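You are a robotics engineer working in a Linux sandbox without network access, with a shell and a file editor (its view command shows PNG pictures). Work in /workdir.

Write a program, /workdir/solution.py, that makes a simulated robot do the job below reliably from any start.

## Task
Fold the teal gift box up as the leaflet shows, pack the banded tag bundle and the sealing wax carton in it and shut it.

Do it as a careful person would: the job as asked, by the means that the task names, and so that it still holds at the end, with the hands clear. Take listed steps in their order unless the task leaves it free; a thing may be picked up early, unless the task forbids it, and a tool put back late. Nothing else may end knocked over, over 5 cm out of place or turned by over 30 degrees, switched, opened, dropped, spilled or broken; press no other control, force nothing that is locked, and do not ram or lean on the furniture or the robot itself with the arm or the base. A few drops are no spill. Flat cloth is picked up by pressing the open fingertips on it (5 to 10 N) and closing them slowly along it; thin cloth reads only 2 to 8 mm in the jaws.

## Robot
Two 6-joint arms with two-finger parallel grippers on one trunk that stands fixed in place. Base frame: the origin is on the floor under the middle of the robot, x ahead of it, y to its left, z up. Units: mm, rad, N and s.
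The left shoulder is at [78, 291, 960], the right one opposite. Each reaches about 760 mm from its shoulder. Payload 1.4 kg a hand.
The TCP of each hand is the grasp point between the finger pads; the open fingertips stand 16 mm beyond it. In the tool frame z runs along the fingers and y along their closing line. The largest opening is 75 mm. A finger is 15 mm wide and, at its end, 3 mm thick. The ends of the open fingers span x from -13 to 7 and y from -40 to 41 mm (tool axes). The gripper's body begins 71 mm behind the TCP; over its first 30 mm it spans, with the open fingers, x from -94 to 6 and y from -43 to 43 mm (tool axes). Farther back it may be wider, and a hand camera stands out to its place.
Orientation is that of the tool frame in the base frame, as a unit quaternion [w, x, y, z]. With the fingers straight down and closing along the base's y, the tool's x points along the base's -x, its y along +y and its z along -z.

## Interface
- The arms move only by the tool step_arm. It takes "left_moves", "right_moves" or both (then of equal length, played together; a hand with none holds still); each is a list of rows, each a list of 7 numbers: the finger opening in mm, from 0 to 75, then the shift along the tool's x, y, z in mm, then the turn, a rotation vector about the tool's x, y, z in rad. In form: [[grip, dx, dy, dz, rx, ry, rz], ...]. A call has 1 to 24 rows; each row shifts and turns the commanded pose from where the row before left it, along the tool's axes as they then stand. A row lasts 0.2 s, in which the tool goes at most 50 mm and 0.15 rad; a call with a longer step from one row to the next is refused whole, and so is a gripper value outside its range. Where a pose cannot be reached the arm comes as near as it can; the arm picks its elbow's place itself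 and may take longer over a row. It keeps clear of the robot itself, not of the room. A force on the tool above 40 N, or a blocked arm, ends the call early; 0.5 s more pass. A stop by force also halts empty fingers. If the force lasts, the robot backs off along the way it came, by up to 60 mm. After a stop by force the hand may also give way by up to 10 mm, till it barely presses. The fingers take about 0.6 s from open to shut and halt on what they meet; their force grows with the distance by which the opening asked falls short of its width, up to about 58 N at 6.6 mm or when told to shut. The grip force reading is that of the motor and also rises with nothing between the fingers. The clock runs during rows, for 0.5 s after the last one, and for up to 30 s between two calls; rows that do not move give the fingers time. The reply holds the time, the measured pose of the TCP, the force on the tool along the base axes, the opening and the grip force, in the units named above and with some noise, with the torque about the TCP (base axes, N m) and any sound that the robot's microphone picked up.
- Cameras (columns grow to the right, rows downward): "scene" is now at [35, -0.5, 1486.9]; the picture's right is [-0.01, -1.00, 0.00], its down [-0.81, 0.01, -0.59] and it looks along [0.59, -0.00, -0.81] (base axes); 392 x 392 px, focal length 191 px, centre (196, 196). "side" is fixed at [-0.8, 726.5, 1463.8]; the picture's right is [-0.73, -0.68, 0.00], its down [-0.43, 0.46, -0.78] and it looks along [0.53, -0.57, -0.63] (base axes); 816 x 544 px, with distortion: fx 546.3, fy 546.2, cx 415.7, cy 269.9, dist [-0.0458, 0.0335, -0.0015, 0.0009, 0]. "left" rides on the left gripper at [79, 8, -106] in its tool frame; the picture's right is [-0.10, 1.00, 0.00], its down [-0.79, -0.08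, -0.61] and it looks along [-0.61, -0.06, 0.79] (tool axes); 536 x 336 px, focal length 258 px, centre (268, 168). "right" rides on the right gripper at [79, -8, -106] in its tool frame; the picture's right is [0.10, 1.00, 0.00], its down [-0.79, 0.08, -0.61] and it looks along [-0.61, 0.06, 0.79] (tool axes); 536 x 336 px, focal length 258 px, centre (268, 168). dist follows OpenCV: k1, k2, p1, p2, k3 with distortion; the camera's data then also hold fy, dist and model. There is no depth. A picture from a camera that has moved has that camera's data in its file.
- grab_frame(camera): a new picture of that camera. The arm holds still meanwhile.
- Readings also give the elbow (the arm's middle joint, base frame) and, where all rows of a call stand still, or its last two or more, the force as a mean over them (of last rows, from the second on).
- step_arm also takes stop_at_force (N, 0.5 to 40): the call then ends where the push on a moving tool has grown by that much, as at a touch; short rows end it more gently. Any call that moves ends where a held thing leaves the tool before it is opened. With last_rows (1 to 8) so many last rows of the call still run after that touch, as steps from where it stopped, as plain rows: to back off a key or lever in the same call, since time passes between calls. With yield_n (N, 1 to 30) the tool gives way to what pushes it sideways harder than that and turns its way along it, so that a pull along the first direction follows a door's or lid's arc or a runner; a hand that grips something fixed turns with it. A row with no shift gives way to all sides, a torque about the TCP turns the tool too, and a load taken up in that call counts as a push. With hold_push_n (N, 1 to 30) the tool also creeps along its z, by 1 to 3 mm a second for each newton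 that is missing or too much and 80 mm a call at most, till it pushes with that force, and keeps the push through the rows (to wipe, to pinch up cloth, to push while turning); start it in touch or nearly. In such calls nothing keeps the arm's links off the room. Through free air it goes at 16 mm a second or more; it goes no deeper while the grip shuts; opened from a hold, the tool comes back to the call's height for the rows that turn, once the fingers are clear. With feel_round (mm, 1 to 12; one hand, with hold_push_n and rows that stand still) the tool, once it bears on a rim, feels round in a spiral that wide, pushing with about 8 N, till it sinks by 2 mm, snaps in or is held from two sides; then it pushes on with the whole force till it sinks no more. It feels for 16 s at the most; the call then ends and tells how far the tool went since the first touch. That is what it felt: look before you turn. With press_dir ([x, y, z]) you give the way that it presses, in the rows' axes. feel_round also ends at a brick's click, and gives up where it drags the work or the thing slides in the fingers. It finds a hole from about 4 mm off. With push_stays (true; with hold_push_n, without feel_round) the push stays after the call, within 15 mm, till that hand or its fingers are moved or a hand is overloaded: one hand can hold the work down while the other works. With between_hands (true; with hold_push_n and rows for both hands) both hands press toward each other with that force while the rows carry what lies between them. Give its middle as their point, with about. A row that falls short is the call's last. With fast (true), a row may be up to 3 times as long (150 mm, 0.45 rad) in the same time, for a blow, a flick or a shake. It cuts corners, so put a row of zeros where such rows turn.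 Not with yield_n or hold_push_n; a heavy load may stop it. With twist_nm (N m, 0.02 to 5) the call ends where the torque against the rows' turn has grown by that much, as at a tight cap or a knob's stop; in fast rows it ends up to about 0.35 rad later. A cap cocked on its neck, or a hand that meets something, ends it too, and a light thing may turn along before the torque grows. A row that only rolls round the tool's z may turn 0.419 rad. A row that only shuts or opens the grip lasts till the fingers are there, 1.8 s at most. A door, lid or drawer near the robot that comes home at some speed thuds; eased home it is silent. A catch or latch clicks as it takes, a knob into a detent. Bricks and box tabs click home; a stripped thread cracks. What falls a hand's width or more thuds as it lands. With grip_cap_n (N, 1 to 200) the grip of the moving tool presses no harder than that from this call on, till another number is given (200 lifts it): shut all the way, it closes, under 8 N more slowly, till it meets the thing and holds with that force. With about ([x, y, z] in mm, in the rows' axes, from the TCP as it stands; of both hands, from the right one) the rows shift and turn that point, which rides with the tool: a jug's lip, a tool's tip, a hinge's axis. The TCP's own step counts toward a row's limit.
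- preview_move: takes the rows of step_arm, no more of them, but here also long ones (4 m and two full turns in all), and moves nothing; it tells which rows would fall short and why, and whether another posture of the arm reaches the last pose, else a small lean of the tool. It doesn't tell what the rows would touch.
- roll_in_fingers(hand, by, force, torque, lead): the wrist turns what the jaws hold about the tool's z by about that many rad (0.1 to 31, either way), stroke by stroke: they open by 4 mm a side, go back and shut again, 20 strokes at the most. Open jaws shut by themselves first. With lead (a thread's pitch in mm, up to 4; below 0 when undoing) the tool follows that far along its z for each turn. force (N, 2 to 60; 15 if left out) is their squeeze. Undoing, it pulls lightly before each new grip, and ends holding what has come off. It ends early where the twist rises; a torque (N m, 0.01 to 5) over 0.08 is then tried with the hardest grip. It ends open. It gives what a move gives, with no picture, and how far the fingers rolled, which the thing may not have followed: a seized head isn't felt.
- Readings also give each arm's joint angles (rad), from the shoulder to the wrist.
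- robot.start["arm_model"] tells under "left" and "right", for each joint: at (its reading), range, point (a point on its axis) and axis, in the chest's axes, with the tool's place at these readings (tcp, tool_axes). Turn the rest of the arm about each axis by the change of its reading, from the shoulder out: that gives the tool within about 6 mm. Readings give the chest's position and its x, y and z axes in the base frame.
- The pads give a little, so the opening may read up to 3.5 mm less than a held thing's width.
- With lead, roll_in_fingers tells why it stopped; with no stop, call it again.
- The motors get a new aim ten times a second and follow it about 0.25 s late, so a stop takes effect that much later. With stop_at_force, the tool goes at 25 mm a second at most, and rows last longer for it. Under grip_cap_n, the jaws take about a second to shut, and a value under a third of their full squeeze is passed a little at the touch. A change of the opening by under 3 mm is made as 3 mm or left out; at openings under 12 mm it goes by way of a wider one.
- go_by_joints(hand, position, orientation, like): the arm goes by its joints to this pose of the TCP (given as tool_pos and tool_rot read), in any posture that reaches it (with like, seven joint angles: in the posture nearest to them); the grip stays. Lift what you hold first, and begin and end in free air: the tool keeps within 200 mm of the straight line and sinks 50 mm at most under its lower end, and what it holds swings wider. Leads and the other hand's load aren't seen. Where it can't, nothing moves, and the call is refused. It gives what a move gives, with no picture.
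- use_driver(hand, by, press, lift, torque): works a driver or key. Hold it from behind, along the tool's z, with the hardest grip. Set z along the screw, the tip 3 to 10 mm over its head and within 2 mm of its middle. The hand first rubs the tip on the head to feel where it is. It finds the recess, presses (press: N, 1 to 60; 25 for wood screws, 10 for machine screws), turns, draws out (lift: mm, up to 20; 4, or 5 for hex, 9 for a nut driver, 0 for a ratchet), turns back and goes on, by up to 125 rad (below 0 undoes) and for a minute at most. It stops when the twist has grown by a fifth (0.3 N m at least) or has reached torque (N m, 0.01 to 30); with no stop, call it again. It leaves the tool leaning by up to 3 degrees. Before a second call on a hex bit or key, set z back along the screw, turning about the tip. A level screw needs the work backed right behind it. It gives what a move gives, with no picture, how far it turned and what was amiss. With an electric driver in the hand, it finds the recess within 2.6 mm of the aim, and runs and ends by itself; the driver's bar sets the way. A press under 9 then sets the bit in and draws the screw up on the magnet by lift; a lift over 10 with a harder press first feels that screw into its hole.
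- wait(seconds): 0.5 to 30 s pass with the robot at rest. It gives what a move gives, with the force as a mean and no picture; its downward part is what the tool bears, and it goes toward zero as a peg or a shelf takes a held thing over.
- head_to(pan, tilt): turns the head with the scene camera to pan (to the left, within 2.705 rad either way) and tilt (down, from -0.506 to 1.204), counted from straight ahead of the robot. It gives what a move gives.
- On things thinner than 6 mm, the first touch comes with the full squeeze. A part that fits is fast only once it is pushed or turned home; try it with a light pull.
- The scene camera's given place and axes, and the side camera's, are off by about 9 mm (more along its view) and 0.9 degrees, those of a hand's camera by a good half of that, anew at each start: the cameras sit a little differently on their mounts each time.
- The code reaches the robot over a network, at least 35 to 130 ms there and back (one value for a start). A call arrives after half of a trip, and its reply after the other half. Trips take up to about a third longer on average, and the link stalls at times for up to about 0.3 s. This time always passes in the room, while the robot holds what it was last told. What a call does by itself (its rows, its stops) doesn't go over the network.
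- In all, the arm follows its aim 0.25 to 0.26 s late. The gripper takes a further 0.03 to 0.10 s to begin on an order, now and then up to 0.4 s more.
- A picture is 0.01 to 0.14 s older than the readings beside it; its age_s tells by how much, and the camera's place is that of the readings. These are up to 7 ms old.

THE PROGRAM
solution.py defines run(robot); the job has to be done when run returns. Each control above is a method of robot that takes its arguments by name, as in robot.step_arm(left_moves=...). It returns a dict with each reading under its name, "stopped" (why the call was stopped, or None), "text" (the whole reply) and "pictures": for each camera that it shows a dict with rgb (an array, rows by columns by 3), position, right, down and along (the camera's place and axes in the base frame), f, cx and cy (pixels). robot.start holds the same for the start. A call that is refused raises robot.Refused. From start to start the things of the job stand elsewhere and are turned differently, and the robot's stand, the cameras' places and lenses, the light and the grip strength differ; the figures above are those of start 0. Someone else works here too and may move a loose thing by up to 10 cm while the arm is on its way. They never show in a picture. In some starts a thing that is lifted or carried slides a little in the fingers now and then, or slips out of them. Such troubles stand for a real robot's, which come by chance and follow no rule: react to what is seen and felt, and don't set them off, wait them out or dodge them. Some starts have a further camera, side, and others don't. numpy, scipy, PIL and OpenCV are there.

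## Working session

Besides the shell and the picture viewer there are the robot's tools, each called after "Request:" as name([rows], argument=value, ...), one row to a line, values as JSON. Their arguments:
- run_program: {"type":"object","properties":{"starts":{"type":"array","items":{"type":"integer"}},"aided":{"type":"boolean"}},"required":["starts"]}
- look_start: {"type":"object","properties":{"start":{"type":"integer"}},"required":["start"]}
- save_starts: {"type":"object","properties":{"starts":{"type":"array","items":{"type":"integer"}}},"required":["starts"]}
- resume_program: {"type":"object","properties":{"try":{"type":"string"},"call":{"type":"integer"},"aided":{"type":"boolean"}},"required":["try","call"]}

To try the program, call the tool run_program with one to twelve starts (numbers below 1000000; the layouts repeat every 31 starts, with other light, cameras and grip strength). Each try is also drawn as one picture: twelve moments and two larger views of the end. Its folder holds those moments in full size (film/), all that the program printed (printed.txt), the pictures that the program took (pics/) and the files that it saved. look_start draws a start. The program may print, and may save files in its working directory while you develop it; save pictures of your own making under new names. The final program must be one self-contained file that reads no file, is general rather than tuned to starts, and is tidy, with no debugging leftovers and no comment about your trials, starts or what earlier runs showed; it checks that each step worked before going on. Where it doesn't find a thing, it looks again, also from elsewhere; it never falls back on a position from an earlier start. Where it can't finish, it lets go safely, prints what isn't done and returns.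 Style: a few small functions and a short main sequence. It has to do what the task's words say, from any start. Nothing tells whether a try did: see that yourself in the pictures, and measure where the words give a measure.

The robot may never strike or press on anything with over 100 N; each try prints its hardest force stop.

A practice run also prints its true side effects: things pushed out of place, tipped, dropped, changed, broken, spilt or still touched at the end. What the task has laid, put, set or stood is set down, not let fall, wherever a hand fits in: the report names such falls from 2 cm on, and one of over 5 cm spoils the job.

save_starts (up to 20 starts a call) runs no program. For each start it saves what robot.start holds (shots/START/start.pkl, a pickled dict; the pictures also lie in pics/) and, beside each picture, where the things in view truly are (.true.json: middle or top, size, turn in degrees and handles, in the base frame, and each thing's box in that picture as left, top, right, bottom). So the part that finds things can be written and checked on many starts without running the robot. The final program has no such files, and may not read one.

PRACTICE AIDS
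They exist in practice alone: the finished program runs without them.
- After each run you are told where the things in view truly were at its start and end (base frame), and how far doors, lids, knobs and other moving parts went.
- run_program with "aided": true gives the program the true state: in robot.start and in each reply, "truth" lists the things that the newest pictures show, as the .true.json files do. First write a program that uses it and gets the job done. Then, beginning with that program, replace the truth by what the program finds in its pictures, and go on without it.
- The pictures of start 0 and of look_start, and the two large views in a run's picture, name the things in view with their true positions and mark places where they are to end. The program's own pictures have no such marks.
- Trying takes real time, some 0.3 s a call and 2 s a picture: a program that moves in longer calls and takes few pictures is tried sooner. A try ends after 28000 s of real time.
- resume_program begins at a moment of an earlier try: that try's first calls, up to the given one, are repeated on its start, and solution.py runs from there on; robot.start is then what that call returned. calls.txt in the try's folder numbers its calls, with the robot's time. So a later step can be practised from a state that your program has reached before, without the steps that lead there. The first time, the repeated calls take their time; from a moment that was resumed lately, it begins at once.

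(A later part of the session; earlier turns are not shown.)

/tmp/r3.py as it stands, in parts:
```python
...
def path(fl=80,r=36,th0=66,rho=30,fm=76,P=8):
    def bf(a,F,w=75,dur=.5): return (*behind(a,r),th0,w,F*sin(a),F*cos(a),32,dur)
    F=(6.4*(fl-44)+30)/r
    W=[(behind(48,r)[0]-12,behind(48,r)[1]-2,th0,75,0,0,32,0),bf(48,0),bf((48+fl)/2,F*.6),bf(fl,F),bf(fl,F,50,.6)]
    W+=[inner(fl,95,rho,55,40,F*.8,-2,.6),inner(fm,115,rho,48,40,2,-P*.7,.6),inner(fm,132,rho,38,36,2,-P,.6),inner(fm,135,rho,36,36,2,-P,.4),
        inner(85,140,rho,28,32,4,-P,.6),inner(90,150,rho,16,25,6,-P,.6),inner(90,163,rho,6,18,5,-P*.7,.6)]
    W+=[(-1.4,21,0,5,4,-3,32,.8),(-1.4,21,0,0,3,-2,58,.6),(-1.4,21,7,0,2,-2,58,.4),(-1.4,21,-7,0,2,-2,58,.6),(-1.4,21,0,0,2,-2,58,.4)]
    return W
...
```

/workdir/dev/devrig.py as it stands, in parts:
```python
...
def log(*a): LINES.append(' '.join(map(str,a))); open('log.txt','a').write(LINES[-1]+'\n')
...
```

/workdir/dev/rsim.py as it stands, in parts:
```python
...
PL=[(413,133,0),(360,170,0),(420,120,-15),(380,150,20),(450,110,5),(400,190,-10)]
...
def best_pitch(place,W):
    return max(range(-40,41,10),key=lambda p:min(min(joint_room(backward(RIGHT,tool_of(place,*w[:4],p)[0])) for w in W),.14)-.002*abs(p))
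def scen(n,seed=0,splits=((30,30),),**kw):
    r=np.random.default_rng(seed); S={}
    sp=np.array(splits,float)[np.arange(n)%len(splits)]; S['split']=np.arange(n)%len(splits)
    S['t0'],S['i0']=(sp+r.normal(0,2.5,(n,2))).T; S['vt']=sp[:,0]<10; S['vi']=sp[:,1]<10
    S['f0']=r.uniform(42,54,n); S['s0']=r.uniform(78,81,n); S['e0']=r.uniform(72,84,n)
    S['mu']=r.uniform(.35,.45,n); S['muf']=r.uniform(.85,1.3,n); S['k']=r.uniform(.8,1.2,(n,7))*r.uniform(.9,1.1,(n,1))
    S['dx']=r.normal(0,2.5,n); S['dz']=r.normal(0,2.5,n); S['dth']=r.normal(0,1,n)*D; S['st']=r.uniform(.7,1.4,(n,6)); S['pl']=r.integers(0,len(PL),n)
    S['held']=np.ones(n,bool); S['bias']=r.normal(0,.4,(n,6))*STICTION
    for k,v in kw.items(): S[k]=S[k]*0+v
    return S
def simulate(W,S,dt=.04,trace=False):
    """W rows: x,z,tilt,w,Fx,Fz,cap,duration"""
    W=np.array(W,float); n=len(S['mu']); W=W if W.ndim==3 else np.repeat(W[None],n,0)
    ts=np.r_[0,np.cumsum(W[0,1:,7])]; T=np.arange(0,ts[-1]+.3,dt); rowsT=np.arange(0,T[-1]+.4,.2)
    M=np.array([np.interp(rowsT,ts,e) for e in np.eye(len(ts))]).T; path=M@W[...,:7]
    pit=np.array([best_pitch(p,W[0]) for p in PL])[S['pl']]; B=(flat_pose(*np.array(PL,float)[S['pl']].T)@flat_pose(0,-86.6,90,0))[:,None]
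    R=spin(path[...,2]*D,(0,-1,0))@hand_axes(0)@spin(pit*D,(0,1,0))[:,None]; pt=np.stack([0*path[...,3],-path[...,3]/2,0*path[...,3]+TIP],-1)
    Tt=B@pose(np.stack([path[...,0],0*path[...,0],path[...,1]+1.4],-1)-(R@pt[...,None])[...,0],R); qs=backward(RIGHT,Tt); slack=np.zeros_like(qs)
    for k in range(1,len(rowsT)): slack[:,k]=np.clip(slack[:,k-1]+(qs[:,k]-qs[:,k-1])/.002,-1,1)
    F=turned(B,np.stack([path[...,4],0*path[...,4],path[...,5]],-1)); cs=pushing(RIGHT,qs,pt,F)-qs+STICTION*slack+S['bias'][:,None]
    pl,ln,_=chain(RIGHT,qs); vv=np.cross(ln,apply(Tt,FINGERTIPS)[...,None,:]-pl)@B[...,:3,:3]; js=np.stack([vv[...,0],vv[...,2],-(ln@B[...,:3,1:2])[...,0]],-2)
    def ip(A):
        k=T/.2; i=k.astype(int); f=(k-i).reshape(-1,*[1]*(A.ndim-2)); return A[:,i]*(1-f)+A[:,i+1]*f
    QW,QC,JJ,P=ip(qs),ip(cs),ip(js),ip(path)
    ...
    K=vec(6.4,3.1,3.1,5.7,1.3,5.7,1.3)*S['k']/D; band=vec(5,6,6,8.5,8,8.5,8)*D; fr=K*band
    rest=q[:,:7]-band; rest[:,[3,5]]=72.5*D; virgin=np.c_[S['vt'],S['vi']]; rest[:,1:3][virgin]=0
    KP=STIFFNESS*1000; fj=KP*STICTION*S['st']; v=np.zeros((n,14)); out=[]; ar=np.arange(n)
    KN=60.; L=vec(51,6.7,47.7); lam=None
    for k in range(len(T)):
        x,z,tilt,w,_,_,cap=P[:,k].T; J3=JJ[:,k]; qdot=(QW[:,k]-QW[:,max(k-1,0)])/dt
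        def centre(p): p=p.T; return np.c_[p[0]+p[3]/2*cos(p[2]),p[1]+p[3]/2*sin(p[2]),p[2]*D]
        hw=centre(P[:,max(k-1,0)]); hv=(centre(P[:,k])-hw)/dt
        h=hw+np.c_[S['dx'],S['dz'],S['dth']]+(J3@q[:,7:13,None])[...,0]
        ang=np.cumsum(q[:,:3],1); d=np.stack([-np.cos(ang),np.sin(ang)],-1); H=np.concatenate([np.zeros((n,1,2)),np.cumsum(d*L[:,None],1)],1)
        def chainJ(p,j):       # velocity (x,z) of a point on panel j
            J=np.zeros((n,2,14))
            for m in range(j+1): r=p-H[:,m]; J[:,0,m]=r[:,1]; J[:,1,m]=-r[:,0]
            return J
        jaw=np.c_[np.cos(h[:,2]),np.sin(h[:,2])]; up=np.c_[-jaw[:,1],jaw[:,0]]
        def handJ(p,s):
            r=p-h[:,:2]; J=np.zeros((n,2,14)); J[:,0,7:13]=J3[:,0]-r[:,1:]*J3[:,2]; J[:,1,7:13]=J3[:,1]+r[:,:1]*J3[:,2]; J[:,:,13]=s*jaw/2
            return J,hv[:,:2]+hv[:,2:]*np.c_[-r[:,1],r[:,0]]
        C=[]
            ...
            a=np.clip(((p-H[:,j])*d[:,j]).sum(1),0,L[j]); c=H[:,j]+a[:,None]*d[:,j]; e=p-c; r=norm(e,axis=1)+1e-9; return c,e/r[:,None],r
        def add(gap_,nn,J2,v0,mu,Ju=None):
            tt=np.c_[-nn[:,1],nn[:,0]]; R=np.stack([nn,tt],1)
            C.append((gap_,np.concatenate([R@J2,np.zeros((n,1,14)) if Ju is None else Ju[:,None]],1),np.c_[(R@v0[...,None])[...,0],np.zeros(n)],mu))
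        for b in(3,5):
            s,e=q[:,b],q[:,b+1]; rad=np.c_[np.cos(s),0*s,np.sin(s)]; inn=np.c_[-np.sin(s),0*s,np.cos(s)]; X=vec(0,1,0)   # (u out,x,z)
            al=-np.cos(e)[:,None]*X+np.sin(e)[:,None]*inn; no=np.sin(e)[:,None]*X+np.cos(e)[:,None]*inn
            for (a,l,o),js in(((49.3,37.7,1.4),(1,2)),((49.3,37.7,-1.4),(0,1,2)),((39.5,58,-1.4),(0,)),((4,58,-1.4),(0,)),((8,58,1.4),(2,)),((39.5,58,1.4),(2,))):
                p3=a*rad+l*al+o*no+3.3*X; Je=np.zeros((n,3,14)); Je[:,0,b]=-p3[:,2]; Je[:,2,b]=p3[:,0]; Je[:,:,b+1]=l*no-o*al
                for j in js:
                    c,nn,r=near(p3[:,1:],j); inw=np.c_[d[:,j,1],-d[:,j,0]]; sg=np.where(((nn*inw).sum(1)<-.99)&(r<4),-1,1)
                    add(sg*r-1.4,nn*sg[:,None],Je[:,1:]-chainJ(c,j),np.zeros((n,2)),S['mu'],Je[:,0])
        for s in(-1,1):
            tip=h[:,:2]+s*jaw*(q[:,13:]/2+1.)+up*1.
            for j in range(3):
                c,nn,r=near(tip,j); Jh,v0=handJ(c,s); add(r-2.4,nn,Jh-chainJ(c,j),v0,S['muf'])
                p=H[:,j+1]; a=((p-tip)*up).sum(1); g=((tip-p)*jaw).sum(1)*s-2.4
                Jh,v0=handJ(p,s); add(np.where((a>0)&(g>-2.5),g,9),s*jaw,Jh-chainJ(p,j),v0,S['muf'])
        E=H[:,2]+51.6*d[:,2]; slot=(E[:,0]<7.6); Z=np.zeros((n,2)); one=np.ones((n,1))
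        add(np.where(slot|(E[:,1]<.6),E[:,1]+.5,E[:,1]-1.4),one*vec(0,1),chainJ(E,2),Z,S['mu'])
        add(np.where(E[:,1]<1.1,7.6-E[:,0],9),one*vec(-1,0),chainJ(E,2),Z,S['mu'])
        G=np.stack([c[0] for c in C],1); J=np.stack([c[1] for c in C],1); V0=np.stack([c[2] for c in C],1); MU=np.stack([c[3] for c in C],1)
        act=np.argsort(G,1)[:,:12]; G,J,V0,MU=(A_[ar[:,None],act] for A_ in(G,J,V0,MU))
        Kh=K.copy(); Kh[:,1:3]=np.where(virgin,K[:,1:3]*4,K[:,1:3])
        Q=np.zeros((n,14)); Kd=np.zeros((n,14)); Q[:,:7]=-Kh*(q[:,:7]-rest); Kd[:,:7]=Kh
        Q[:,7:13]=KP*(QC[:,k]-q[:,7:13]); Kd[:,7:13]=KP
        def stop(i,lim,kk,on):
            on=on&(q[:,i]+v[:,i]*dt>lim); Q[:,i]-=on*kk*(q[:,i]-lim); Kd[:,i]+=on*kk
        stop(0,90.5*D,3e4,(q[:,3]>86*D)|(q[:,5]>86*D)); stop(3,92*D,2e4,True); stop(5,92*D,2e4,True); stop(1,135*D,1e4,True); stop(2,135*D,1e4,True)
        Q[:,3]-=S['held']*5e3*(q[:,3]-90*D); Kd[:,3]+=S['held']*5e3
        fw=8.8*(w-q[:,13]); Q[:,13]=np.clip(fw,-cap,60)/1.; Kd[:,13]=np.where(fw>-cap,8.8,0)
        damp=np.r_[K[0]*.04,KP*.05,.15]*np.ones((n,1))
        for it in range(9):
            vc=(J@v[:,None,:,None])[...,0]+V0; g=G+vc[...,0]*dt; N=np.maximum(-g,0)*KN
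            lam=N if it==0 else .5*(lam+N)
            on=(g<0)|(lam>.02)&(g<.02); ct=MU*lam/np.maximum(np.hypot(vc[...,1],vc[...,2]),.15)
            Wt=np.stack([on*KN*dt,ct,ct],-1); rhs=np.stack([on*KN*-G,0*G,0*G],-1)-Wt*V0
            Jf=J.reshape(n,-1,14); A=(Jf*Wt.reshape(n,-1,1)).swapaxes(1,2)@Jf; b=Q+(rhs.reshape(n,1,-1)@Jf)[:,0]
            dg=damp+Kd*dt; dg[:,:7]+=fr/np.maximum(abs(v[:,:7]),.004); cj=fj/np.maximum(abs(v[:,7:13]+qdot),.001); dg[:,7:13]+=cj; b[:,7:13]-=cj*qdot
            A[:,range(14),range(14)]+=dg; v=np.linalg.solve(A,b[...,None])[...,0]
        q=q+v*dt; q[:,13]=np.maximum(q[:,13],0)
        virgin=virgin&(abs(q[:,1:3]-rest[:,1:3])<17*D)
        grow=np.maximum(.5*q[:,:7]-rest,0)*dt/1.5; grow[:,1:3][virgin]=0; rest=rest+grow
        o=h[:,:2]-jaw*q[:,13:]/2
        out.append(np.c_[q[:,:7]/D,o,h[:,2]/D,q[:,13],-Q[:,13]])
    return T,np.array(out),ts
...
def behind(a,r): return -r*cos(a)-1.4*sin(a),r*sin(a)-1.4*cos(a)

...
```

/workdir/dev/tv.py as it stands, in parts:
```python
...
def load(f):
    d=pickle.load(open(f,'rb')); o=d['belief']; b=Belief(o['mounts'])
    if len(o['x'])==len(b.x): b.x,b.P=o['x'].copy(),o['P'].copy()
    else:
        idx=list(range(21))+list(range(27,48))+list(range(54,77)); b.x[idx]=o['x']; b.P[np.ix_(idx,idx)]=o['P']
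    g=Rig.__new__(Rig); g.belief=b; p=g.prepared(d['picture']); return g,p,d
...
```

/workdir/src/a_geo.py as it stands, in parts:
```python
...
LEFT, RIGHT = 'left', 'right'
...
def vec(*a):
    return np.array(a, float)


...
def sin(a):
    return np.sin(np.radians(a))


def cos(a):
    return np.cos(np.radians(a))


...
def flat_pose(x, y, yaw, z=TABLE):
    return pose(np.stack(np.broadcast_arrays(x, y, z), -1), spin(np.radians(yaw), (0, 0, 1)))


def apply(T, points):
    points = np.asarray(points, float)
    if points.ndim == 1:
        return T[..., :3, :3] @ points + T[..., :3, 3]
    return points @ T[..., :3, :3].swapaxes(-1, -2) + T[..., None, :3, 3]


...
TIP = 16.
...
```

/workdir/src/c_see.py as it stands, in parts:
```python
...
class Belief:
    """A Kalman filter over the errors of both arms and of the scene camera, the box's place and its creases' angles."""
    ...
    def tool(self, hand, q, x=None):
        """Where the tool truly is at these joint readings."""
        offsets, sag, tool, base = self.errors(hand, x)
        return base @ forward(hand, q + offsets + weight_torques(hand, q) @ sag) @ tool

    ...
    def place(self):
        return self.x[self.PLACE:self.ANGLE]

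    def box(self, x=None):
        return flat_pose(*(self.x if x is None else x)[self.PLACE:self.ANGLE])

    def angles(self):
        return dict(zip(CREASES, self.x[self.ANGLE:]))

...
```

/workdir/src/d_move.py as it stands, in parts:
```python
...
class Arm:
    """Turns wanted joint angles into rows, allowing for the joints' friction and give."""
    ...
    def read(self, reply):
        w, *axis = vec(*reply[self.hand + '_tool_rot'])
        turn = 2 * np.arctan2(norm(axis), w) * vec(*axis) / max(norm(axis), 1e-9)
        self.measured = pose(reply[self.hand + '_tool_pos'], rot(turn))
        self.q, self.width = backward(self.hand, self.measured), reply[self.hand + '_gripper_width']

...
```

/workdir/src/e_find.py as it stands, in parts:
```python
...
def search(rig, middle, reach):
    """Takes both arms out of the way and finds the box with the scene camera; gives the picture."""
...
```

```bash
cd /workdir; cat > /tmp/q1.py <<'E'
import pickle,sys,numpy as np
src=''.join(open(f'/workdir/src/{f}').read() for f in ('a_geo.py','b_box.py','c_see.py','d_move.py'))
exec(src)
np.set_printoptions(precision=1,suppress=True,linewidth=200)
s=sys.argv[1]; a,b=int(sys.argv[2]),int(sys.argv[3])
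L=pickle.load(open(f'runs/051_start{s}/log.pkl','rb'))
import glob
look=max(int(f[-7:-4]) for f in glob.glob(f'runs/051_start{s}/look*.pkl') if int(f[-7:-4])<a)
nxt=min(int(f[-7:-4]) for f in glob.glob(f'runs/051_start{s}/look*.pkl') if int(f[-7:-4])>b)
d=pickle.load(open(f'runs/051_start{s}/look{nxt:03d}.pkl','rb')); B=Belief(d['belief']['mounts']); B.__dict__.update(d['belief'])
for n,name,kw,r,ang in L:
    if a<=n<=b and name=='step_arm':
        arm=Arm(RIGHT); arm.read(r); T=inv(B.box())@B.tool(RIGHT,arm.q); w=arm.width
        tips=[apply(T,(0,k*w/2,TIP))+(0,86.6,-1.4) for k in(-1,1)]
        print(n,len(kw.get('right_moves',[])),'tips',tips[0],tips[1],'F',B.box()[:3,:3].T@vec(*r['right_wrist_force']),'FL',B.box()[:3,:3].T@vec(*r['left_wrist_force']),'w',w,{k[:9]:round(v) for k,v in ang.items() if k in('front','top','inner','far','far front ear')})
E
python3 /tmp/q1.py 2 228 235; python3 /tmp/q1.py 2 257 264;  python3 /tmp/q1.py 2 284 291; python3 /tmp/q1.py 9 238 245; cat dev/res.py
```

```text
228 14 tips [ 1.2 -4.5 47.8] [-0.4 14.4 98.8] F [ 0.9 -1.9  1.5] FL [-1.7  5.2 19. ] w 54.4 {'front': 74, 'top': 51, 'far': 75, 'inner': 30, 'far front': 88}
230 12 tips [ 1.8  4.1 35.4] [ 0.7 33.2 58.2] F [-2.2 -3.   7.6] FL [-1.4  2.9 19.2] w 37.0 {'front': 85, 'top': 53, 'far': 79, 'inner': 37, 'far front': 110}
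232 12 tips [ 0.2  9.  46.8] [ 0.1 24.2 53.2] F [ 2.3 -2.4 11. ] FL [-0.6  5.7 21.1] w 16.5 {'front': 91, 'top': 66, 'far': 92, 'inner': 37, 'far front': 120}
234 9 tips [ 0.2 10.4 55.8] [ 0.2 10.4 55.8] F [ 0.7 -1.1  0.7] FL [-0.5  0.6  0.1] w 0.0 {'front': 88, 'top': 64, 'far': 87, 'inner': 33, 'far front': 89}
257 14 tips [ 1.2  0.4 56.9] [ -2.   17.5 108.1] F [-0.7 -1.6  4.2] FL [-2.6  1.6 18.4] w 54.1 {'front': 86, 'top': 50, 'far': 79, 'inner': 30, 'far front': 98}
259 12 tips [ 0.7  9.7 53.8] [-0.1 36.  76.2] F [-2.3 -6.3 15.3] FL [-1.3  1.5 20. ] w 34.6 {'front': 91, 'top': 87, 'far': 89, 'inner': 24, 'far front': 93}
261 12 tips [ 4.4 25.6 42.6] [ 4.4 25.6 42.6] F [ 1.4 -0.1  5.1] FL [-0.1  0.7 19.4] w 0.0 {'front': 87, 'top': 86, 'far': 89, 'inner': 42, 'far front': 89}
263 9 tips [ 4.3 27.9 29.9] [ 4.3 27.9 29.9] F [-2.2 -2.   3.9] FL [ 1.5 -0.6 18.5] w 0.0 {'front': 87, 'top': 87, 'far': 89, 'inner': 53, 'far front': 89}
284 14 tips [ 4.5  2.9 61.4] [  0.8  19.  111.8] F [ 0.7 -0.7  5.1] FL [-2.6  2.7 18.6] w 53.1 {'front': 76, 'top': 52, 'far': 78, 'inner': 30, 'far front': 86}
286 12 tips [ 3.5 21.  55.4] [ 2.  45.9 78.3] F [-1.5 -0.8 11.9] FL [ 0.2  1.5 20.4] w 33.9 {'front': 90, 'top': 63, 'far': 86, 'inner': 31, 'far front': 110}
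288 12 tips [ 5.5 32.  26.2] [ 5.5 32.  26.2] F [ 2.9  6.  -0.3] FL [-1.7  2.6 20.3] w 0.0 {'front': 88, 'top': 91, 'far': 90, 'inner': 53, 'far front': 90}
290 9 tips [ 3.1 27.2 28. ] [ 3.1 27.2 28. ] F [1.7 4.3 1.8] FL [ 1.3 -0.7 18.8] w 0.0 {'front': 88, 'top': 91, 'far': 90, 'inner': 54, 'far front': 90}
238 14 tips [11.3 -4.6 49.7] [  8.9  14.6 100. ] F [ 0.6 -1.4  2.6] FL [-0.9  2.4 19.3] w 53.8 {'inner': 40, 'top': 45, 'front': 86, 'far front': 98, 'far': 79}
240 12 tips [ 5.  -7.9 19. ] [ 4.5 22.3 39.5] F [-3.1 -0.5  3.9] FL [-0.9  1.1 19.1] w 36.5 {'inner': 63, 'top': 67, 'front': 83, 'far front': 89, 'far': 89}
242 12 tips [ 5.1 -3.8 12. ] [ 4.8 12.8 16.8] F [0.3 3.7 1.7] FL [ 0.3  0.7 16.6] w 17.3 {'inner': 99, 'top': 71, 'front': 89, 'far front': 90, 'far': 89}
244 9 tips [10.   0.2 18.2] [ 9.9  9.5 17.2] F [ -6.8 -13.1   0.7] FL [-0.3  2.8 17.7] w 9.3 {'inner': 104, 'top': 76, 'front': 90, 'far front': 90, 'far': 89}
import os; os.environ['OMP_NUM_THREADS']=os.environ['OPENBLAS_NUM_THREADS']='1'
import sys,time,pickle; sys.path.insert(0,'/workdir/dev'); from rsim import *
np.set_printoptions(precision=1,suppress=True,linewidth=150)
sp=((19,74),(74,19),(45,45),(58,32),(32,60),(26,66),(70,8))
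def reward(o,W):
    e=o[-1]; tot=e[:,1]+e[:,2]; c=lambda x:np.clip(x,0,1); ears=(np.maximum(e[:,4],e[:,6])<97)
    return good(o)+.3*c((e[:,1]-45)/30)*(tot>150)+.4*c((tot-110)/65)*ears+.2*ears+.2*c((e[:,5]-80)/8)*ears-.02*np.maximum(abs(W[:,:,4])-7,0).sum(1)-.02*np.maximum(-W[:,:,5]-11,0).sum(1)
def wide(n,seed):
    S=scen(n,seed,sp); r=np.random.default_rng(seed+1); S['f0']=r.uniform(38,54,n); S['e0']=r.uniform(68,86,n); S['mu']=r.uniform(.32,.5,n); S['dx']*=1.2; S['dz']*=1.2; S['s0']=r.uniform(77.5,81,n); return S
if __name__=='__main__':
    name=sys.argv[1]; W=np.array(pickle.load(open(f'/tmp/es_{name}.pkl','rb')),float); r=np.random.default_rng(int(time.time())); K=len(W)
    sig=np.zeros((K,8)); sig[3:,:6]=(2,2,3,2,1.2,1.2); sig[-5:,3]=0; sig[-5:,0]=0; sig[-3:,2]=1.5; sig[3,3]=0
    sm=np.exp(-.5*((np.arange(K)[:,None]-np.arange(K))/.8)**2); sm/=norm(sm,axis=1)[:,None]; m=0
    for g in range(int(sys.argv[2])):
        n=168; S=wide(n,r.integers(1e9)); S={k:np.concatenate([v,v]) for k,v in S.items()}; E=sm@r.normal(size=(n,K,8)); Ws=W+np.concatenate([E,-E])*sig
        Ws[...,3]=np.clip(Ws[...,3],0,75); Ws[...,2]=np.minimum(Ws[...,2],72)
        T,o,ts=simulate(Ws,S,.05); R=np.nan_to_num(reward(o,Ws)); gr=((R[:n]-R[n:])[:,None,None]*E).mean(0)/2; m=.6*m+gr
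        W=W+1.1*m*sig; W[:,3]=np.clip(W[:,3],0,75); W[:,2]=np.minimum(W[:,2],68)
        print(g,round(R.mean(),2),round(good(o).mean(),2),flush=True); pickle.dump(W,open(f'/tmp/es_{name}.pkl','wb'))
    print(W); report(W,wide(280,1),sp)
```

```bash
cd /workdir; cat > dev/rdata.py <<'E'
"""collects the roll attempts of a run"""
import pickle,sys,re,glob,numpy as np
exec(''.join(open(f'/workdir/src/{f}').read() for f in ('a_geo.py','b_box.py','c_see.py','d_move.py')))
out=[]
for R in sorted(glob.glob('/workdir/runs/051_start*')):
    try: L={x[0]:x for x in pickle.load(open(R+'/log.pkl','rb'))}
    except Exception as e: print(R,e); continue
    lines=open(R+'/log.txt').read().split('\n'); opt=None
    for i,l in enumerate(lines):
        m=re.match(r'  > roll_move r al(-?\d+) pi(-?\d+) fl(\d)',l)
        if m: opt=tuple(map(int,m.groups()))
        m=re.match(r'(\d+) \d+s   r above\+near\+push',l)
        if m:
            n=int(m.group(1)); lk=max(k for k in (int(f[-7:-4]) for f in glob.glob(R+'/look*.pkl')) if k<n)
            d=pickle.load(open(f'{R}/look{lk:03d}.pkl','rb')); B=Belief(d['belief']['mounts']); B.__dict__.update(d['belief'])
            pic=d['picture']; a0={k:t['now'] for k,t in d['truth'].items() if 'now' in t}
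            hold=[x for x in lines[:i] if '> pinch_move' in x][-2]; side=int(re.search(r'si(-?1)',hold).group(1))
            st=[]
            for l2 in lines[i:i+7]:
                m2=re.match(r'(\d+) \d+s   r (above\+near\+push|bear|roll|pinch) e\[(.*?)\] g(\d+)/(\d+)',l2)
                if m2:
                    k=int(m2.group(1)); c=max(j for j in L if j<=k and L[j][1]=='step_arm'); r=L[c][3]
                    st.append(dict(e=vec(*map(float,m2.group(3).split())),w=float(m2.group(4)),G=float(m2.group(5)),ang=L[k][4],F=B.box()[:3,:3].T@vec(*r['right_wrist_force'])))
            out.append(dict(start=R.split('start')[-1],n=n,opt=opt,place=B.place.copy(),bel=B.angles()['front'],a0=a0,side=side,st=st,bad='BAD' in lines[i-1] or 'BAD' in lines[i-2]))
pickle.dump(out,open('/tmp/rdata.pkl','wb'))
for o in out:
    a=o['a0']; A,Bn=('far','near') if o['side']>0 else ('near','far')
    if a['front']<22: continue
    print(o['start'],o['n'],o['opt'],np.round(o['place']),'bel',round(o['bel']),'f',round(a['front']),'t',round(a['top']),'i',round(a['inner']),'sB',round(a[Bn]),'eB',round(a[Bn+' front ear']),'BAD'*o['bad'],end=' || ')
    for s in o['st']:
        g=s['ang']; print(f"({s['e'][1]:.0f},{s['e'][2]:.0f}) f{g['front']:.0f} t{g['top']:.0f} i{g['inner']:.0f} s{g[Bn]:.0f} e{g[Bn+' front ear']:.0f}",end=' | ')
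    print()
E
python3 dev/rdata.py
```

```text
19 253 (12, -40, 0) [443. 205.   2.] bel 37 f 31 t 81 i 3 sB 81 eB 71  || (18,34) f47 t89 i3 s74 e74 | (14,25) f44 t110 i4 s88 e93 | (5,-5) f0 t157 i9 s82 e99 | (3,2) f7 t148 i8 s79 e97 | 
2 229 (0, 0, 0) [395.  92. -13.] bel 35 f 26 t 56 i 30 sB 82 eB 72  || (8,13) f74 t51 i30 s75 e88 | (24,17) f85 t53 i37 s79 e110 | (16,30) f91 t66 i37 s92 e120 | (12,35) f88 t64 i33 s87 e89 | 
2 258 (0, 0, 0) [399.  91. -13.] bel 52 f 47 t 57 i 32 sB 82 eB 79  || (13,22) f86 t50 i30 s79 e98 | (29,35) f91 t87 i24 s89 e93 | (25,23) f87 t86 i42 s89 e89 | (29,9) f87 t87 i53 s89 e89 | 
2 285 (0, 0, 0) [397.  87. -14.] bel 42 f 40 t 57 i 33 sB 82 eB 77  || (15,26) f76 t52 i30 s78 e86 | (40,37) f90 t63 i31 s86 e110 | (31,6) f88 t91 i53 s90 e90 | (29,7) f88 t91 i54 s90 e90 | 
2 312 (0, 0, 0) [395.  82. -16.] bel 42 f 40 t 57 i 33 sB 82 eB 77  || (16,25) f76 t52 i30 s78 e87 | (39,36) f90 t64 i31 s86 e110 | (31,7) f88 t89 i54 s90 e90 | (29,7) f88 t89 i55 s90 e90 | 
21 255 (-12, -20, 0) [415. 148.  -2.] bel 35 f 22 t 71 i 13 sB 81 eB 71 BAD || (8,10) f66 t70 i12 s74 e84 | (17,11) f61 t92 i20 s89 e101 | (16,26) f77 t93 i12 s90 e90 | (-7,22) f44 t97 i10 s84 e81 | 
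23 325 (0, -30, 0) [497. 120.  14.] bel 37 f 36 t 6 i 79 sB 80 eB 73  || (14,17) f84 t6 i78 s74 e93 | (24,15) f90 t8 i82 s77 e106 | (13,34) f91 t11 i84 s79 e92 | (12,33) f90 t10 i86 s79 e91 | 
23 354 (0, -30, 0) [502. 118.  16.] bel 52 f 48 t 7 i 87 sB 80 eB 78  || (16,17) f88 t6 i83 s77 e92 | (23,17) f84 t8 i93 s81 e88 | 
23 380 (0, -30, 0) [500. 115.  17.] bel 51 f 48 t 7 i 87 sB 80 eB 79  || (14,14) f88 t6 i83 s78 e92 | (19,16) f85 t7 i95 s80 e88 | 
23 405 (0, -30, 0) [502. 106.  19.] bel 52 f 49 t 7 i 87 sB 80 eB 79  || (14,17) f86 t6 i84 s78 e90 | (21,16) f85 t7 i95 s81 e88 | 
25 276 (12, -40, 0) [422. 205.   5.] bel 37 f 32 t 35 i 55 sB 81 eB 73  || (14,23) f82 t31 i55 s76 e95 | (29,35) f91 t49 i34 s80 e109 | (13,34) f91 t53 i35 s82 e110 | (12,33) f90 t47 i45 s82 e109 | 
25 304 (12, -40, 0) [417. 203.   5.] bel 52 f 49 t 37 i 65 sB 81 eB 80  || (25,35) f52 t36 i66 s80 e79 | (49,37) f48 t38 i70 s81 e79 | 
5 281 (-12, -20, 0) [393. 160.   4.] bel 36 f 34 t 9 i 79 sB 81 eB 78  || (13,14) f88 t9 i79 s78 e89 | (20,13) f90 t9 i90 s82 e106 | (10,32) f91 t3 i100 s84 e106 | (8,29) f91 t11 i140 s90 e90 | 
6 285 (12, -30, 0) [398. 150.  -7.] bel 44 f 29 t 48 i 24 sB 80 eB 71 BAD || (20,38) f43 t60 i27 s74 e71 | (27,24) f23 t91 i39 s85 e91 | (14,26) f22 t91 i39 s84 e90 | (14,25) f22 t91 i39 s84 e90 | 
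9 212 (-12, -10, 0) [383. 118.   5.] bel 37 f 28 t 49 i 38 sB 81 eB 71  || (7,10) f72 t46 i38 s74 e86 | (22,17) f83 t44 i48 s77 e110 | (14,30) f91 t57 i35 s84 e125 | (13,31) f89 t72 i35 s87 e93 | 
9 239 (-12, -10, 0) [383. 121.   5.] bel 50 f 48 t 52 i 43 sB 81 eB 79  || (9,14) f86 t45 i40 s79 e98 | (12,-0) f83 t67 i63 s89 e89 | (4,-7) f89 t71 i99 s89 e90 | (6,-5) f90 t76 i104 s89 e90 | 
```

```bash
cd /workdir; python3 - <<'E'
s=open('dev/rsim.py').read()
s=s.replace("""    for k,v in kw.items(): S[k]=S[k]*0+v
""","""    S['cf']=np.full(n,1e-3); S['cc']=np.full(n,1e-3); S['kb']=np.full(n,50.); S['k4']=np.full(n,1e7); S['kv']=np.full(n,4.); S['yv']=np.full(n,17.)
    for k,v in kw.items(): S[k]=S[k]*0+v
""")
s=s.replace("""pit=np.array([best_pitch(p,W[0]) for p in PL])[S['pl']]; B=(flat_pose(*np.array(PL,float)[S['pl']].T)@flat_pose(0,-86.6,90,0))[:,None]""",
"""pit=S['pit'] if 'pit' in S else np.array([best_pitch(p,W[0]) for p in PL])[S['pl']]; B=(flat_pose(*(S['place'] if 'place' in S else np.array(PL,float)[S['pl']]).T)@flat_pose(0,-86.6,90,0))[:,None]""")
# two more dofs: 14 joint-4 flex, 15 box give
s=s.replace("14))","16))").replace("range(14),range(14)","range(16),range(16)").replace("-1,14)","-1,16)")
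s=s.replace("+(J3@q[:,7:13,None])[...,0]\n","+(J3@q[:,7:13,None])[...,0]; hr=h-np.c_[S['dx'],S['dz'],S['dth']]; h=h+J3[:,:,3]*q[:,14:15]; h[:,0]+=q[:,15]\n")
s=s.replace("J[:,:,13]=s*jaw/2\n","J[:,:,13]=s*jaw/2; J[:,:,14]=J[:,:,10]; J[:,0,15]=1\n")
s=s.replace("def add(gap_,nn,J2,v0,mu,Ju=None):","def add(gap_,nn,J2,v0,mu,Ju=None):\n            cr=S['cf'] if mu is S['muf'] else S['cc']")
s=s.replace("np.zeros(n)],mu))","np.zeros(n)],mu,cr))")
s=s.replace("MU=np.stack([c[3] for c in C],1)","MU=np.stack([c[3] for c in C],1); CR=np.stack([c[4] for c in C],1)")
s=s.replace("G,J,V0,MU=(A_[ar[:,None],act] for A_ in(G,J,V0,MU))","G,J,V0,MU,CR=(A_[ar[:,None],act] for A_ in(G,J,V0,MU,CR))")
s=s.replace("ct=MU*lam/np.maximum(np.hypot(vc[...,1],vc[...,2]),.15)","ct=np.minimum(MU*lam/np.maximum(np.hypot(vc[...,1],vc[...,2]),.15),1/CR)")
s=s.replace("Kd[:,7:13]=KP\n","Kd[:,7:13]=KP; Kd[:,14]=S['k4']; Kd[:,15]=S['kb']; Q[:,14:]=-Kd[:,14:]*q[:,14:]\n")
s=s.replace("damp=np.r_[K[0]*.04,KP*.05,.15]","damp=np.r_[K[0]*.04,KP*.05,.15,1e3,.02]")
s=s.replace("K[:,1:3]*4,","K[:,1:3]*S['kv'][:,None],").replace("<17*D)","<S['yv'][:,None]*D)")
s=s.replace("-Q[:,13]])","-Q[:,13],hr[:,:2]-np.c_[np.cos(hr[:,2]),np.sin(hr[:,2])]*q[:,13:14]/2-P[:,k,:2]])")
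s=s.replace("q[:,13:]","q[:,13:14]")
open('dev/rsim.py','w').write(s)
E
cat > dev/rval.py <<'E'
import os; os.environ['OMP_NUM_THREADS']=os.environ['OPENBLAS_NUM_THREADS']='1'
import sys,pickle; sys.path.insert(0,'/workdir/dev'); from rsim import *
R1=[(-18,32,67,75,3.5,-2),(-11,35.5,67,75,4.5,-3),(-12.5,35,67,54,5,-1.5),(-7,27,55,48,4.5,2.5),(-16,19,48,51,3,6),(-17,17,37,39,5,9),(-19,18.5,32,35,3.5,8),
    (-8,18.5,18,32,3,7.5),(-4,21,2,27,5,8),(-1.5,21,5,21,4.5,6.5),(-1.4,19,18,5,3.5,5),(-1.4,20,18,0,1.5,2.5),(-1.4,21,4,0,1,2),(-1.4,21,-10,0,1.5,2)]
def mk(f0):
    x,z=behind(max(f0,35),35); W=[(x-36,z+10,66,75,0,0,32,0),(x-12,z-1,66,75,0,0,32,.2),(x,z,66,75,0,0,32,.2)]; ends=[]
    for k,(x,z,t,w,i,d) in enumerate(R1):
        W.append((x,z,t,w*(w>14),i,-d,32 if k<11 else 58,.6))
        if k in(2,6,10,13): W.append((*W[-1][:7],.7)); ends.append(len(W)-1)
    return W,ends
DATA=[o for o in pickle.load(open('/tmp/rdata.pkl','rb')) if o['a0']['front']>22 and not o['bad'] and o['opt'][1]>-40]
def trial(m=6,seed=0,**kw):
    n=len(DATA)*m; S=scen(n,seed,**kw); W=[]
    for j,o in enumerate(DATA):
        a=o['a0']; Bn='near' if o['side']>0 else 'far'; sl=slice(j*m,j*m+m)
        S['f0'][sl]=a['front']; S['t0'][sl]=a['top']; S['i0'][sl]=a['inner']; S['s0'][sl]=min(a[Bn],81); S['e0'][sl]=a[Bn+' front ear']; S['vt'][sl]=a['top']<11; S['vi'][sl]=a['inner']<11
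        W+=[mk(o['bel'])[0]]*m
    S['place']=np.repeat([o['place'] for o in DATA],m,0); S['pit']=np.repeat([o['opt'][1] for o in DATA],m)*1.; S['dx']*=.6; S['dz']*=.6
    T,o,ts=simulate(W,S,.05); idx=np.searchsorted(T,ts[mk(40)[1]]-.01)
    return o[idx].reshape(4,len(DATA),m,-1)[...,[12,13,0,1,2,5,6]]
def real(o):
    Bn='near' if o['side']>0 else 'far'
    return np.array([[*s['e'][1:],*[s['ang'][k] for k in('front','top','inner',Bn,Bn+' front ear')]] for s in o['st']])
def err(r,stages=4):
    E=np.full((4,len(DATA)),np.nan)
    for j,o in enumerate(DATA):
        t=real(o)[:stages]; d=np.minimum(abs(r[:len(t),j]-t[:,None])/vec(6,6,6,12,12,4,8),3).mean(-1); E[:len(t),j]=.5*(d.mean(-1)+d.min(-1))
    return np.nanmean(E,1)
def table(r):
    f=lambda v:"({:3.0f},{:3.0f}) f{:2.0f} t{:2.0f} i{:3.0f} s{:2.0f} e{:3.0f}".format(*v)
    for j,o in enumerate(DATA):
        print(f"{o['start']:>2} real",' | '.join(map(f,real(o)))); print('    sim',' | '.join(f(np.median(r[k,j],0)) for k in range(4)))
if __name__=='__main__':
    kw=dict((a.split('=')[0],float(a.split('=')[1])) for a in sys.argv[1:]); r=trial(**kw); table(r); print(err(r))
E
time python3 dev/rval.py; python3 dev/rval.py kb=1.2 k4=6e4 | tail -1
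```

```text
 2 real (  8, 13) f74 t51 i 30 s75 e 88 | ( 24, 17) f85 t53 i 37 s79 e110 | ( 16, 30) f91 t66 i 37 s92 e120 | ( 12, 35) f88 t64 i 33 s87 e 89
    sim (  5, 21) f77 t59 i 24 s77 e 92 | ( 33, 31) f85 t77 i 44 s90 e 89 | ( 30,  6) f87 t84 i 60 s90 e 89 | ( 36, -2) f86 t78 i 63 s90 e 89
 2 real ( 13, 22) f86 t50 i 30 s79 e 98 | ( 29, 35) f91 t87 i 24 s89 e 93 | ( 25, 23) f87 t86 i 42 s89 e 89 | ( 29,  9) f87 t87 i 53 s89 e 89
    sim ( -1, -0) f70 t56 i 32 s78 e 84 | ( 11,  7) f75 t54 i 67 s91 e 89 | (  0,  2) f88 t66 i 97 s90 e 89 | ( -3,  1) f91 t90 i 91 s90 e 90
 2 real ( 15, 26) f76 t52 i 30 s78 e 86 | ( 40, 37) f90 t63 i 31 s86 e110 | ( 31,  6) f88 t91 i 53 s90 e 90 | ( 29,  7) f88 t91 i 54 s90 e 90
    sim ( -2, -1) f67 t56 i 32 s77 e 82 | ( 10,  7) f70 t48 i 73 s90 e 89 | (  1,  5) f88 t61 i104 s89 e 89 | ( -2,  3) f91 t90 i 90 s90 e 90
 2 real ( 16, 25) f76 t52 i 30 s78 e 87 | ( 39, 36) f90 t64 i 31 s86 e110 | ( 31,  7) f88 t89 i 54 s90 e 90 | ( 29,  7) f88 t89 i 55 s90 e 90
    sim ( -3, -2) f66 t56 i 33 s77 e 82 | (  9,  4) f69 t53 i 71 s92 e 89 | (  0,  3) f88 t62 i101 s90 e 89 | ( -1,  0) f91 t90 i 92 s90 e 90
23 real ( 14, 17) f84 t 6 i 78 s74 e 93 | ( 24, 15) f90 t 8 i 82 s77 e106 | ( 13, 34) f91 t11 i 84 s79 e 92 | ( 12, 33) f90 t10 i 86 s79 e 91
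    sim ( -4, -3) f64 t 1 i 79 s74 e 80 | (  9,  7) f69 t 5 i115 s91 e 89 | ( -1,  5) f89 t28 i133 s90 e 89 | ( -2,  4) f91 t60 i120 s91 e 90
23 real ( 16, 17) f88 t 6 i 83 s77 e 92 | ( 23, 17) f84 t 8 i 93 s81 e 88
    sim ( -2,  6) f73 t 1 i 87 s77 e 84 | ( 11,  7) f73 t 4 i117 s90 e 89 | (  0,  4) f90 t29 i135 s92 e 89 | ( -1,  2) f91 t58 i123 s92 e 90
23 real ( 14, 14) f88 t 6 i 83 s78 e 92 | ( 19, 16) f85 t 7 i 95 s80 e 88
    sim ( -1,  1) f69 t 1 i 86 s77 e 83 | ( 12,  6) f73 t 4 i118 s91 e 89 | (  1,  3) f90 t30 i135 s91 e 89 | ( -0,  2) f91 t59 i122 s92 e 90
23 real ( 14, 17) f86 t 6 i 84 s78 e 90 | ( 21, 16) f85 t 7 i 95 s81 e 88
    sim ( -0,  4) f73 t 1 i 87 s77 e 84 | ( 12,  5) f74 t 5 i118 s91 e 89 | (  1,  3) f90 t29 i135 s91 e 89 | (  0,  2) f91 t59 i121 s91 e 90
 5 real ( 13, 14) f88 t 9 i 79 s78 e 89 | ( 20, 13) f90 t 9 i 90 s82 e106 | ( 10, 32) f91 t 3 i100 s84 e106 | (  8, 29) f91 t11 i140 s90 e 90
    sim ( -4, -2) f63 t 1 i 78 s78 e 82 | ( 10,  7) f71 t 5 i115 s90 e 89 | (  1,  5) f90 t28 i134 s91 e 89 | ( -1,  3) f91 t64 i116 s91 e 90
 9 real (  7, 10) f72 t46 i 38 s74 e 86 | ( 22, 17) f83 t44 i 48 s77 e110 | ( 14, 30) f91 t57 i 35 s84 e125 | ( 13, 31) f89 t72 i 35 s87 e 93
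    sim (  8, 23) f64 t59 i 35 s77 e 82 | ( 28, 34) f63 t62 i 50 s88 e 88 | ( 19, 28) f66 t63 i 55 s91 e 89 | ( 18, 25) f66 t63 i 55 s91 e 88
 9 real (  9, 14) f86 t45 i 40 s79 e 98 | ( 12, -0) f83 t67 i 63 s89 e 89 | (  4, -7) f89 t71 i 99 s89 e 90 | (  6, -5) f90 t76 i104 s89 e 90
    sim ( -1,  1) f71 t49 i 42 s78 e 84 | ( 10,  6) f72 t45 i 78 s90 e 88 | (  0,  4) f88 t61 i103 s89 e 89 | ( -1,  2) f91 t88 i 94 s89 e 90
[1.06791357 1.42920283 1.28939885 1.21705879]
[1.090607   1.62327665 1.3319191  1.10964059]
real	0m2.947s
user	0m2.839s
sys	0m0.080s
```

```bash
cd /workdir; cat > dev/rfit.py <<'E'
import sys,time; sys.path.insert(0,'/workdir/dev'); from rval import *
import rval,rsim
names=dict(cf=(1,1.5),cc=(1,1.5),muf=(.9,.5),mu=(.4,.3),kb=(2,.7),k4=(1e5,.7),kf=(1,.35),kr=(1,.35),ks=(1,.2),ke=(1,.3),stx=(1,.4),kv=(4,.4),yv=(17,.3))
old=rval.scen
def scen2(n,seed,**p):
    p=dict(p); kf,kr,ks,ke,stx=(p.pop(k) for k in('kf','kr','ks','ke','stx')); ox,oz=p.pop('ox'),p.pop('oz'); S=old(n,seed,**p)
    S['k']=(1+(S['k']-1)*.5)*vec(kf,kr,kr,ks,ke,ks,ke); S['st']*=stx; S['dx']+=ox/.6; S['dz']+=oz/.6; return S
rval.scen=scen2
mu=np.r_[np.log([v[0] for v in names.values()]),0,0]; sg=np.r_[[v[1] for v in names.values()],2,2]
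def par(x): return dict(zip(names,np.exp(x[:-2])),ox=x[-2],oz=x[-1])
if __name__=='__main__':
    r=np.random.default_rng(int(sys.argv[1])); t=time.time()
    while time.time()-t<float(sys.argv[2]):
        X=mu+sg*r.normal(size=(24,len(mu))); sd=r.integers(1e6); E=np.array([np.nan_to_num(err(trial(3,sd,**par(x))),nan=3)@(.4,.3,.2,.1) for x in X]); b=np.argsort(E)[:6]
        mu=.35*mu+.65*X[b].mean(0); sg=np.sqrt(.75*sg**2+.25*((X[b]-mu)**2).mean(0)*1.5); print(round(E[b].mean(),2),{k:float('%.2g'%v) for k,v in par(mu).items()},flush=True)
    pickle.dump(par(mu),open(f'/tmp/rfit{sys.argv[1]}.pkl','wb')); q=trial(**par(mu)); table(q); print(err(q))
E
(python3 dev/rfit.py 1 330 > /tmp/f1.txt &  python3 dev/rfit.py 2 330 > /tmp/f2.txt; wait); grep '^[01]' /tmp/f1.txt | tail -3;  grep '^[01]' /tmp/f2.txt | tail -3; tail -23 /tmp/f1.txt
```

```text
0.93 {'cf': 33.0, 'cc': 0.41, 'muf': 0.63, 'mu': 0.59, 'kb': 5.1, 'k4': 130000.0, 'kf': 0.39, 'kr': 1.3, 'ks': 1.0, 'ke': 0.61, 'stx': 0.75, 'kv': 3.4, 'yv': 15.0, 'ox': -4.4, 'oz': 1.2}
0.81 {'cf': 22.0, 'cc': 0.46, 'muf': 0.56, 'mu': 0.61, 'kb': 5.7, 'k4': 140000.0, 'kf': 0.38, 'kr': 1.6, 'ks': 1.0, 'ke': 0.6, 'stx': 0.77, 'kv': 3.1, 'yv': 14.0, 'ox': -5.0, 'oz': 0.96}
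0.81 {'cf': 23.0, 'cc': 0.4, 'muf': 0.53, 'mu': 0.52, 'kb': 6.0, 'k4': 88000.0, 'kf': 0.31, 'kr': 1.8, 'ks': 1.0, 'ke': 0.59, 'stx': 0.92, 'kv': 2.9, 'yv': 15.0, 'ox': -4.4, 'oz': 0.79}
0.95 {'cf': 1.2, 'cc': 0.3, 'muf': 1.0, 'mu': 0.61, 'kb': 1.1, 'k4': 92000.0, 'kf': 0.36, 'kr': 1.6, 'ks': 1.0, 'ke': 0.84, 'stx': 1.3, 'kv': 2.5, 'yv': 15.0, 'ox': -0.35, 'oz': 1.9}
0.84 {'cf': 1.5, 'cc': 0.33, 'muf': 1.1, 'mu': 0.56, 'kb': 0.92, 'k4': 110000.0, 'kf': 0.35, 'kr': 2.3, 'ks': 0.96, 'ke': 0.83, 'stx': 1.1, 'kv': 3.2, 'yv': 15.0, 'ox': -0.61, 'oz': 1.9}
0.83 {'cf': 0.82, 'cc': 0.32, 'muf': 1.1, 'mu': 0.54, 'kb': 0.88, 'k4': 110000.0, 'kf': 0.34, 'kr': 2.9, 'ks': 1.0, 'ke': 0.9, 'stx': 1.2, 'kv': 3.2, 'yv': 14.0, 'ox': -0.26, 'oz': 2.1}
 2 real (  8, 13) f74 t51 i 30 s75 e 88 | ( 24, 17) f85 t53 i 37 s79 e110 | ( 16, 30) f91 t66 i 37 s92 e120 | ( 12, 35) f88 t64 i 33 s87 e 89
    sim (  6,  9) f75 t52 i 28 s74 e 89 | ( 23, 15) f91 t56 i 30 s80 e118 | ( 16, 35) f91 t60 i 29 s84 e 99 | (  6, 33) f81 t61 i 29 s83 e 88
 2 real ( 13, 22) f86 t50 i 30 s79 e 98 | ( 29, 35) f91 t87 i 24 s89 e 93 | ( 25, 23) f87 t86 i 42 s89 e 89 | ( 29,  9) f87 t87 i 53 s89 e 89
    sim (  8, 12) f79 t53 i 30 s78 e 92 | ( 21, 14) f91 t57 i 34 s83 e112 | ( 11, 32) f89 t60 i 32 s85 e 94 | (  5,  9) f84 t56 i 31 s80 e 96
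 2 real ( 15, 26) f76 t52 i 30 s78 e 86 | ( 40, 37) f90 t63 i 31 s86 e110 | ( 31,  6) f88 t91 i 53 s90 e 90 | ( 29,  7) f88 t91 i 54 s90 e 90
    sim (  8, 13) f76 t53 i 31 s77 e 90 | ( 23, 15) f91 t57 i 33 s83 e115 | ( 15, 35) f91 t62 i 33 s86 e 97 | ( 13, 32) f84 t67 i 32 s85 e 89
 2 real ( 16, 25) f76 t52 i 30 s78 e 87 | ( 39, 36) f90 t64 i 31 s86 e110 | ( 31,  7) f88 t89 i 54 s90 e 90 | ( 29,  7) f88 t89 i 55 s90 e 90
    sim (  8, 11) f78 t53 i 31 s77 e 92 | ( 22, 15) f91 t56 i 34 s83 e115 | ( 15, 36) f91 t63 i 33 s86 e 96 | ( 13, 33) f84 t66 i 33 s85 e 89
23 real ( 14, 17) f84 t 6 i 78 s74 e 93 | ( 24, 15) f90 t 8 i 82 s77 e106 | ( 13, 34) f91 t11 i 84 s79 e 92 | ( 12, 33) f90 t10 i 86 s79 e 91
    sim ( 11, 13) f84 t 1 i 78 s74 e 88 | ( 23, 16) f91 t 5 i 88 s78 e100 | (  7, 39) f91 t 4 i 80 s82 e 91 | ( 10, 39) f90 t 3 i 79 s82 e 90
23 real ( 16, 17) f88 t 6 i 83 s77 e 92 | ( 23, 17) f84 t 8 i 93 s81 e 88
    sim ( 13, 15) f87 t 1 i 86 s77 e 89 | ( 22, 10) f90 t 6 i101 s82 e 96 | ( 23,-11) f89 t41 i118 s87 e 89 | ( 19,-11) f86 t33 i102 s87 e 89
23 real ( 14, 14) f88 t 6 i 83 s78 e 92 | ( 19, 16) f85 t 7 i 95 s80 e 88
    sim ( 14, 12) f87 t 1 i 86 s77 e 89 | ( 23,  7) f90 t 7 i107 s82 e 92 | ( 28,-21) f90 t41 i119 s87 e 89 | (  9,-19) f91 t51 i122 s89 e 90
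23 real ( 14, 17) f86 t 6 i 84 s78 e 90 | ( 21, 16) f85 t 7 i 95 s81 e 88
    sim ( 15, 15) f88 t 1 i 87 s77 e 89 | ( 23,  8) f90 t 7 i104 s82 e 91 | ( 32,-15) f89 t42 i114 s87 e 89 | ( 13,-12) f88 t41 i112 s88 e 89
 5 real ( 13, 14) f88 t 9 i 79 s78 e 89 | ( 20, 13) f90 t 9 i 90 s82 e106 | ( 10, 32) f91 t 3 i100 s84 e106 | (  8, 29) f91 t11 i140 s90 e 90
    sim ( 12, 17) f86 t 1 i 78 s77 e 88 | ( 21, 14) f91 t 6 i 90 s79 e100 | (  6, 25) f90 t30 i 96 s86 e 90 | ( 17, 34) f89 t27 i 84 s84 e 90
 9 real (  7, 10) f72 t46 i 38 s74 e 86 | ( 22, 17) f83 t44 i 48 s77 e110 | ( 14, 30) f91 t57 i 35 s84 e125 | ( 13, 31) f89 t72 i 35 s87 e 93
    sim ( 14, 26) f55 t56 i 41 s75 e 77 | ( 27, 34) f76 t57 i 42 s79 e113 | ( 39, 29) f87 t57 i 44 s88 e129 | ( 20, 30) f79 t59 i 45 s85 e113
 9 real (  9, 14) f86 t45 i 40 s79 e 98 | ( 12, -0) f83 t67 i 63 s89 e 89 | (  4, -7) f89 t71 i 99 s89 e 90 | (  6, -5) f90 t76 i104 s89 e 90
    sim (  9, 12) f80 t47 i 41 s78 e 95 | ( 22, 14) f90 t50 i 43 s83 e112 | ( 13, 35) f91 t57 i 43 s85 e 95 | ( 14, 33) f85 t59 i 43 s85 e 89
[0.4296259  0.81443595 1.17170482 1.12284604]
```

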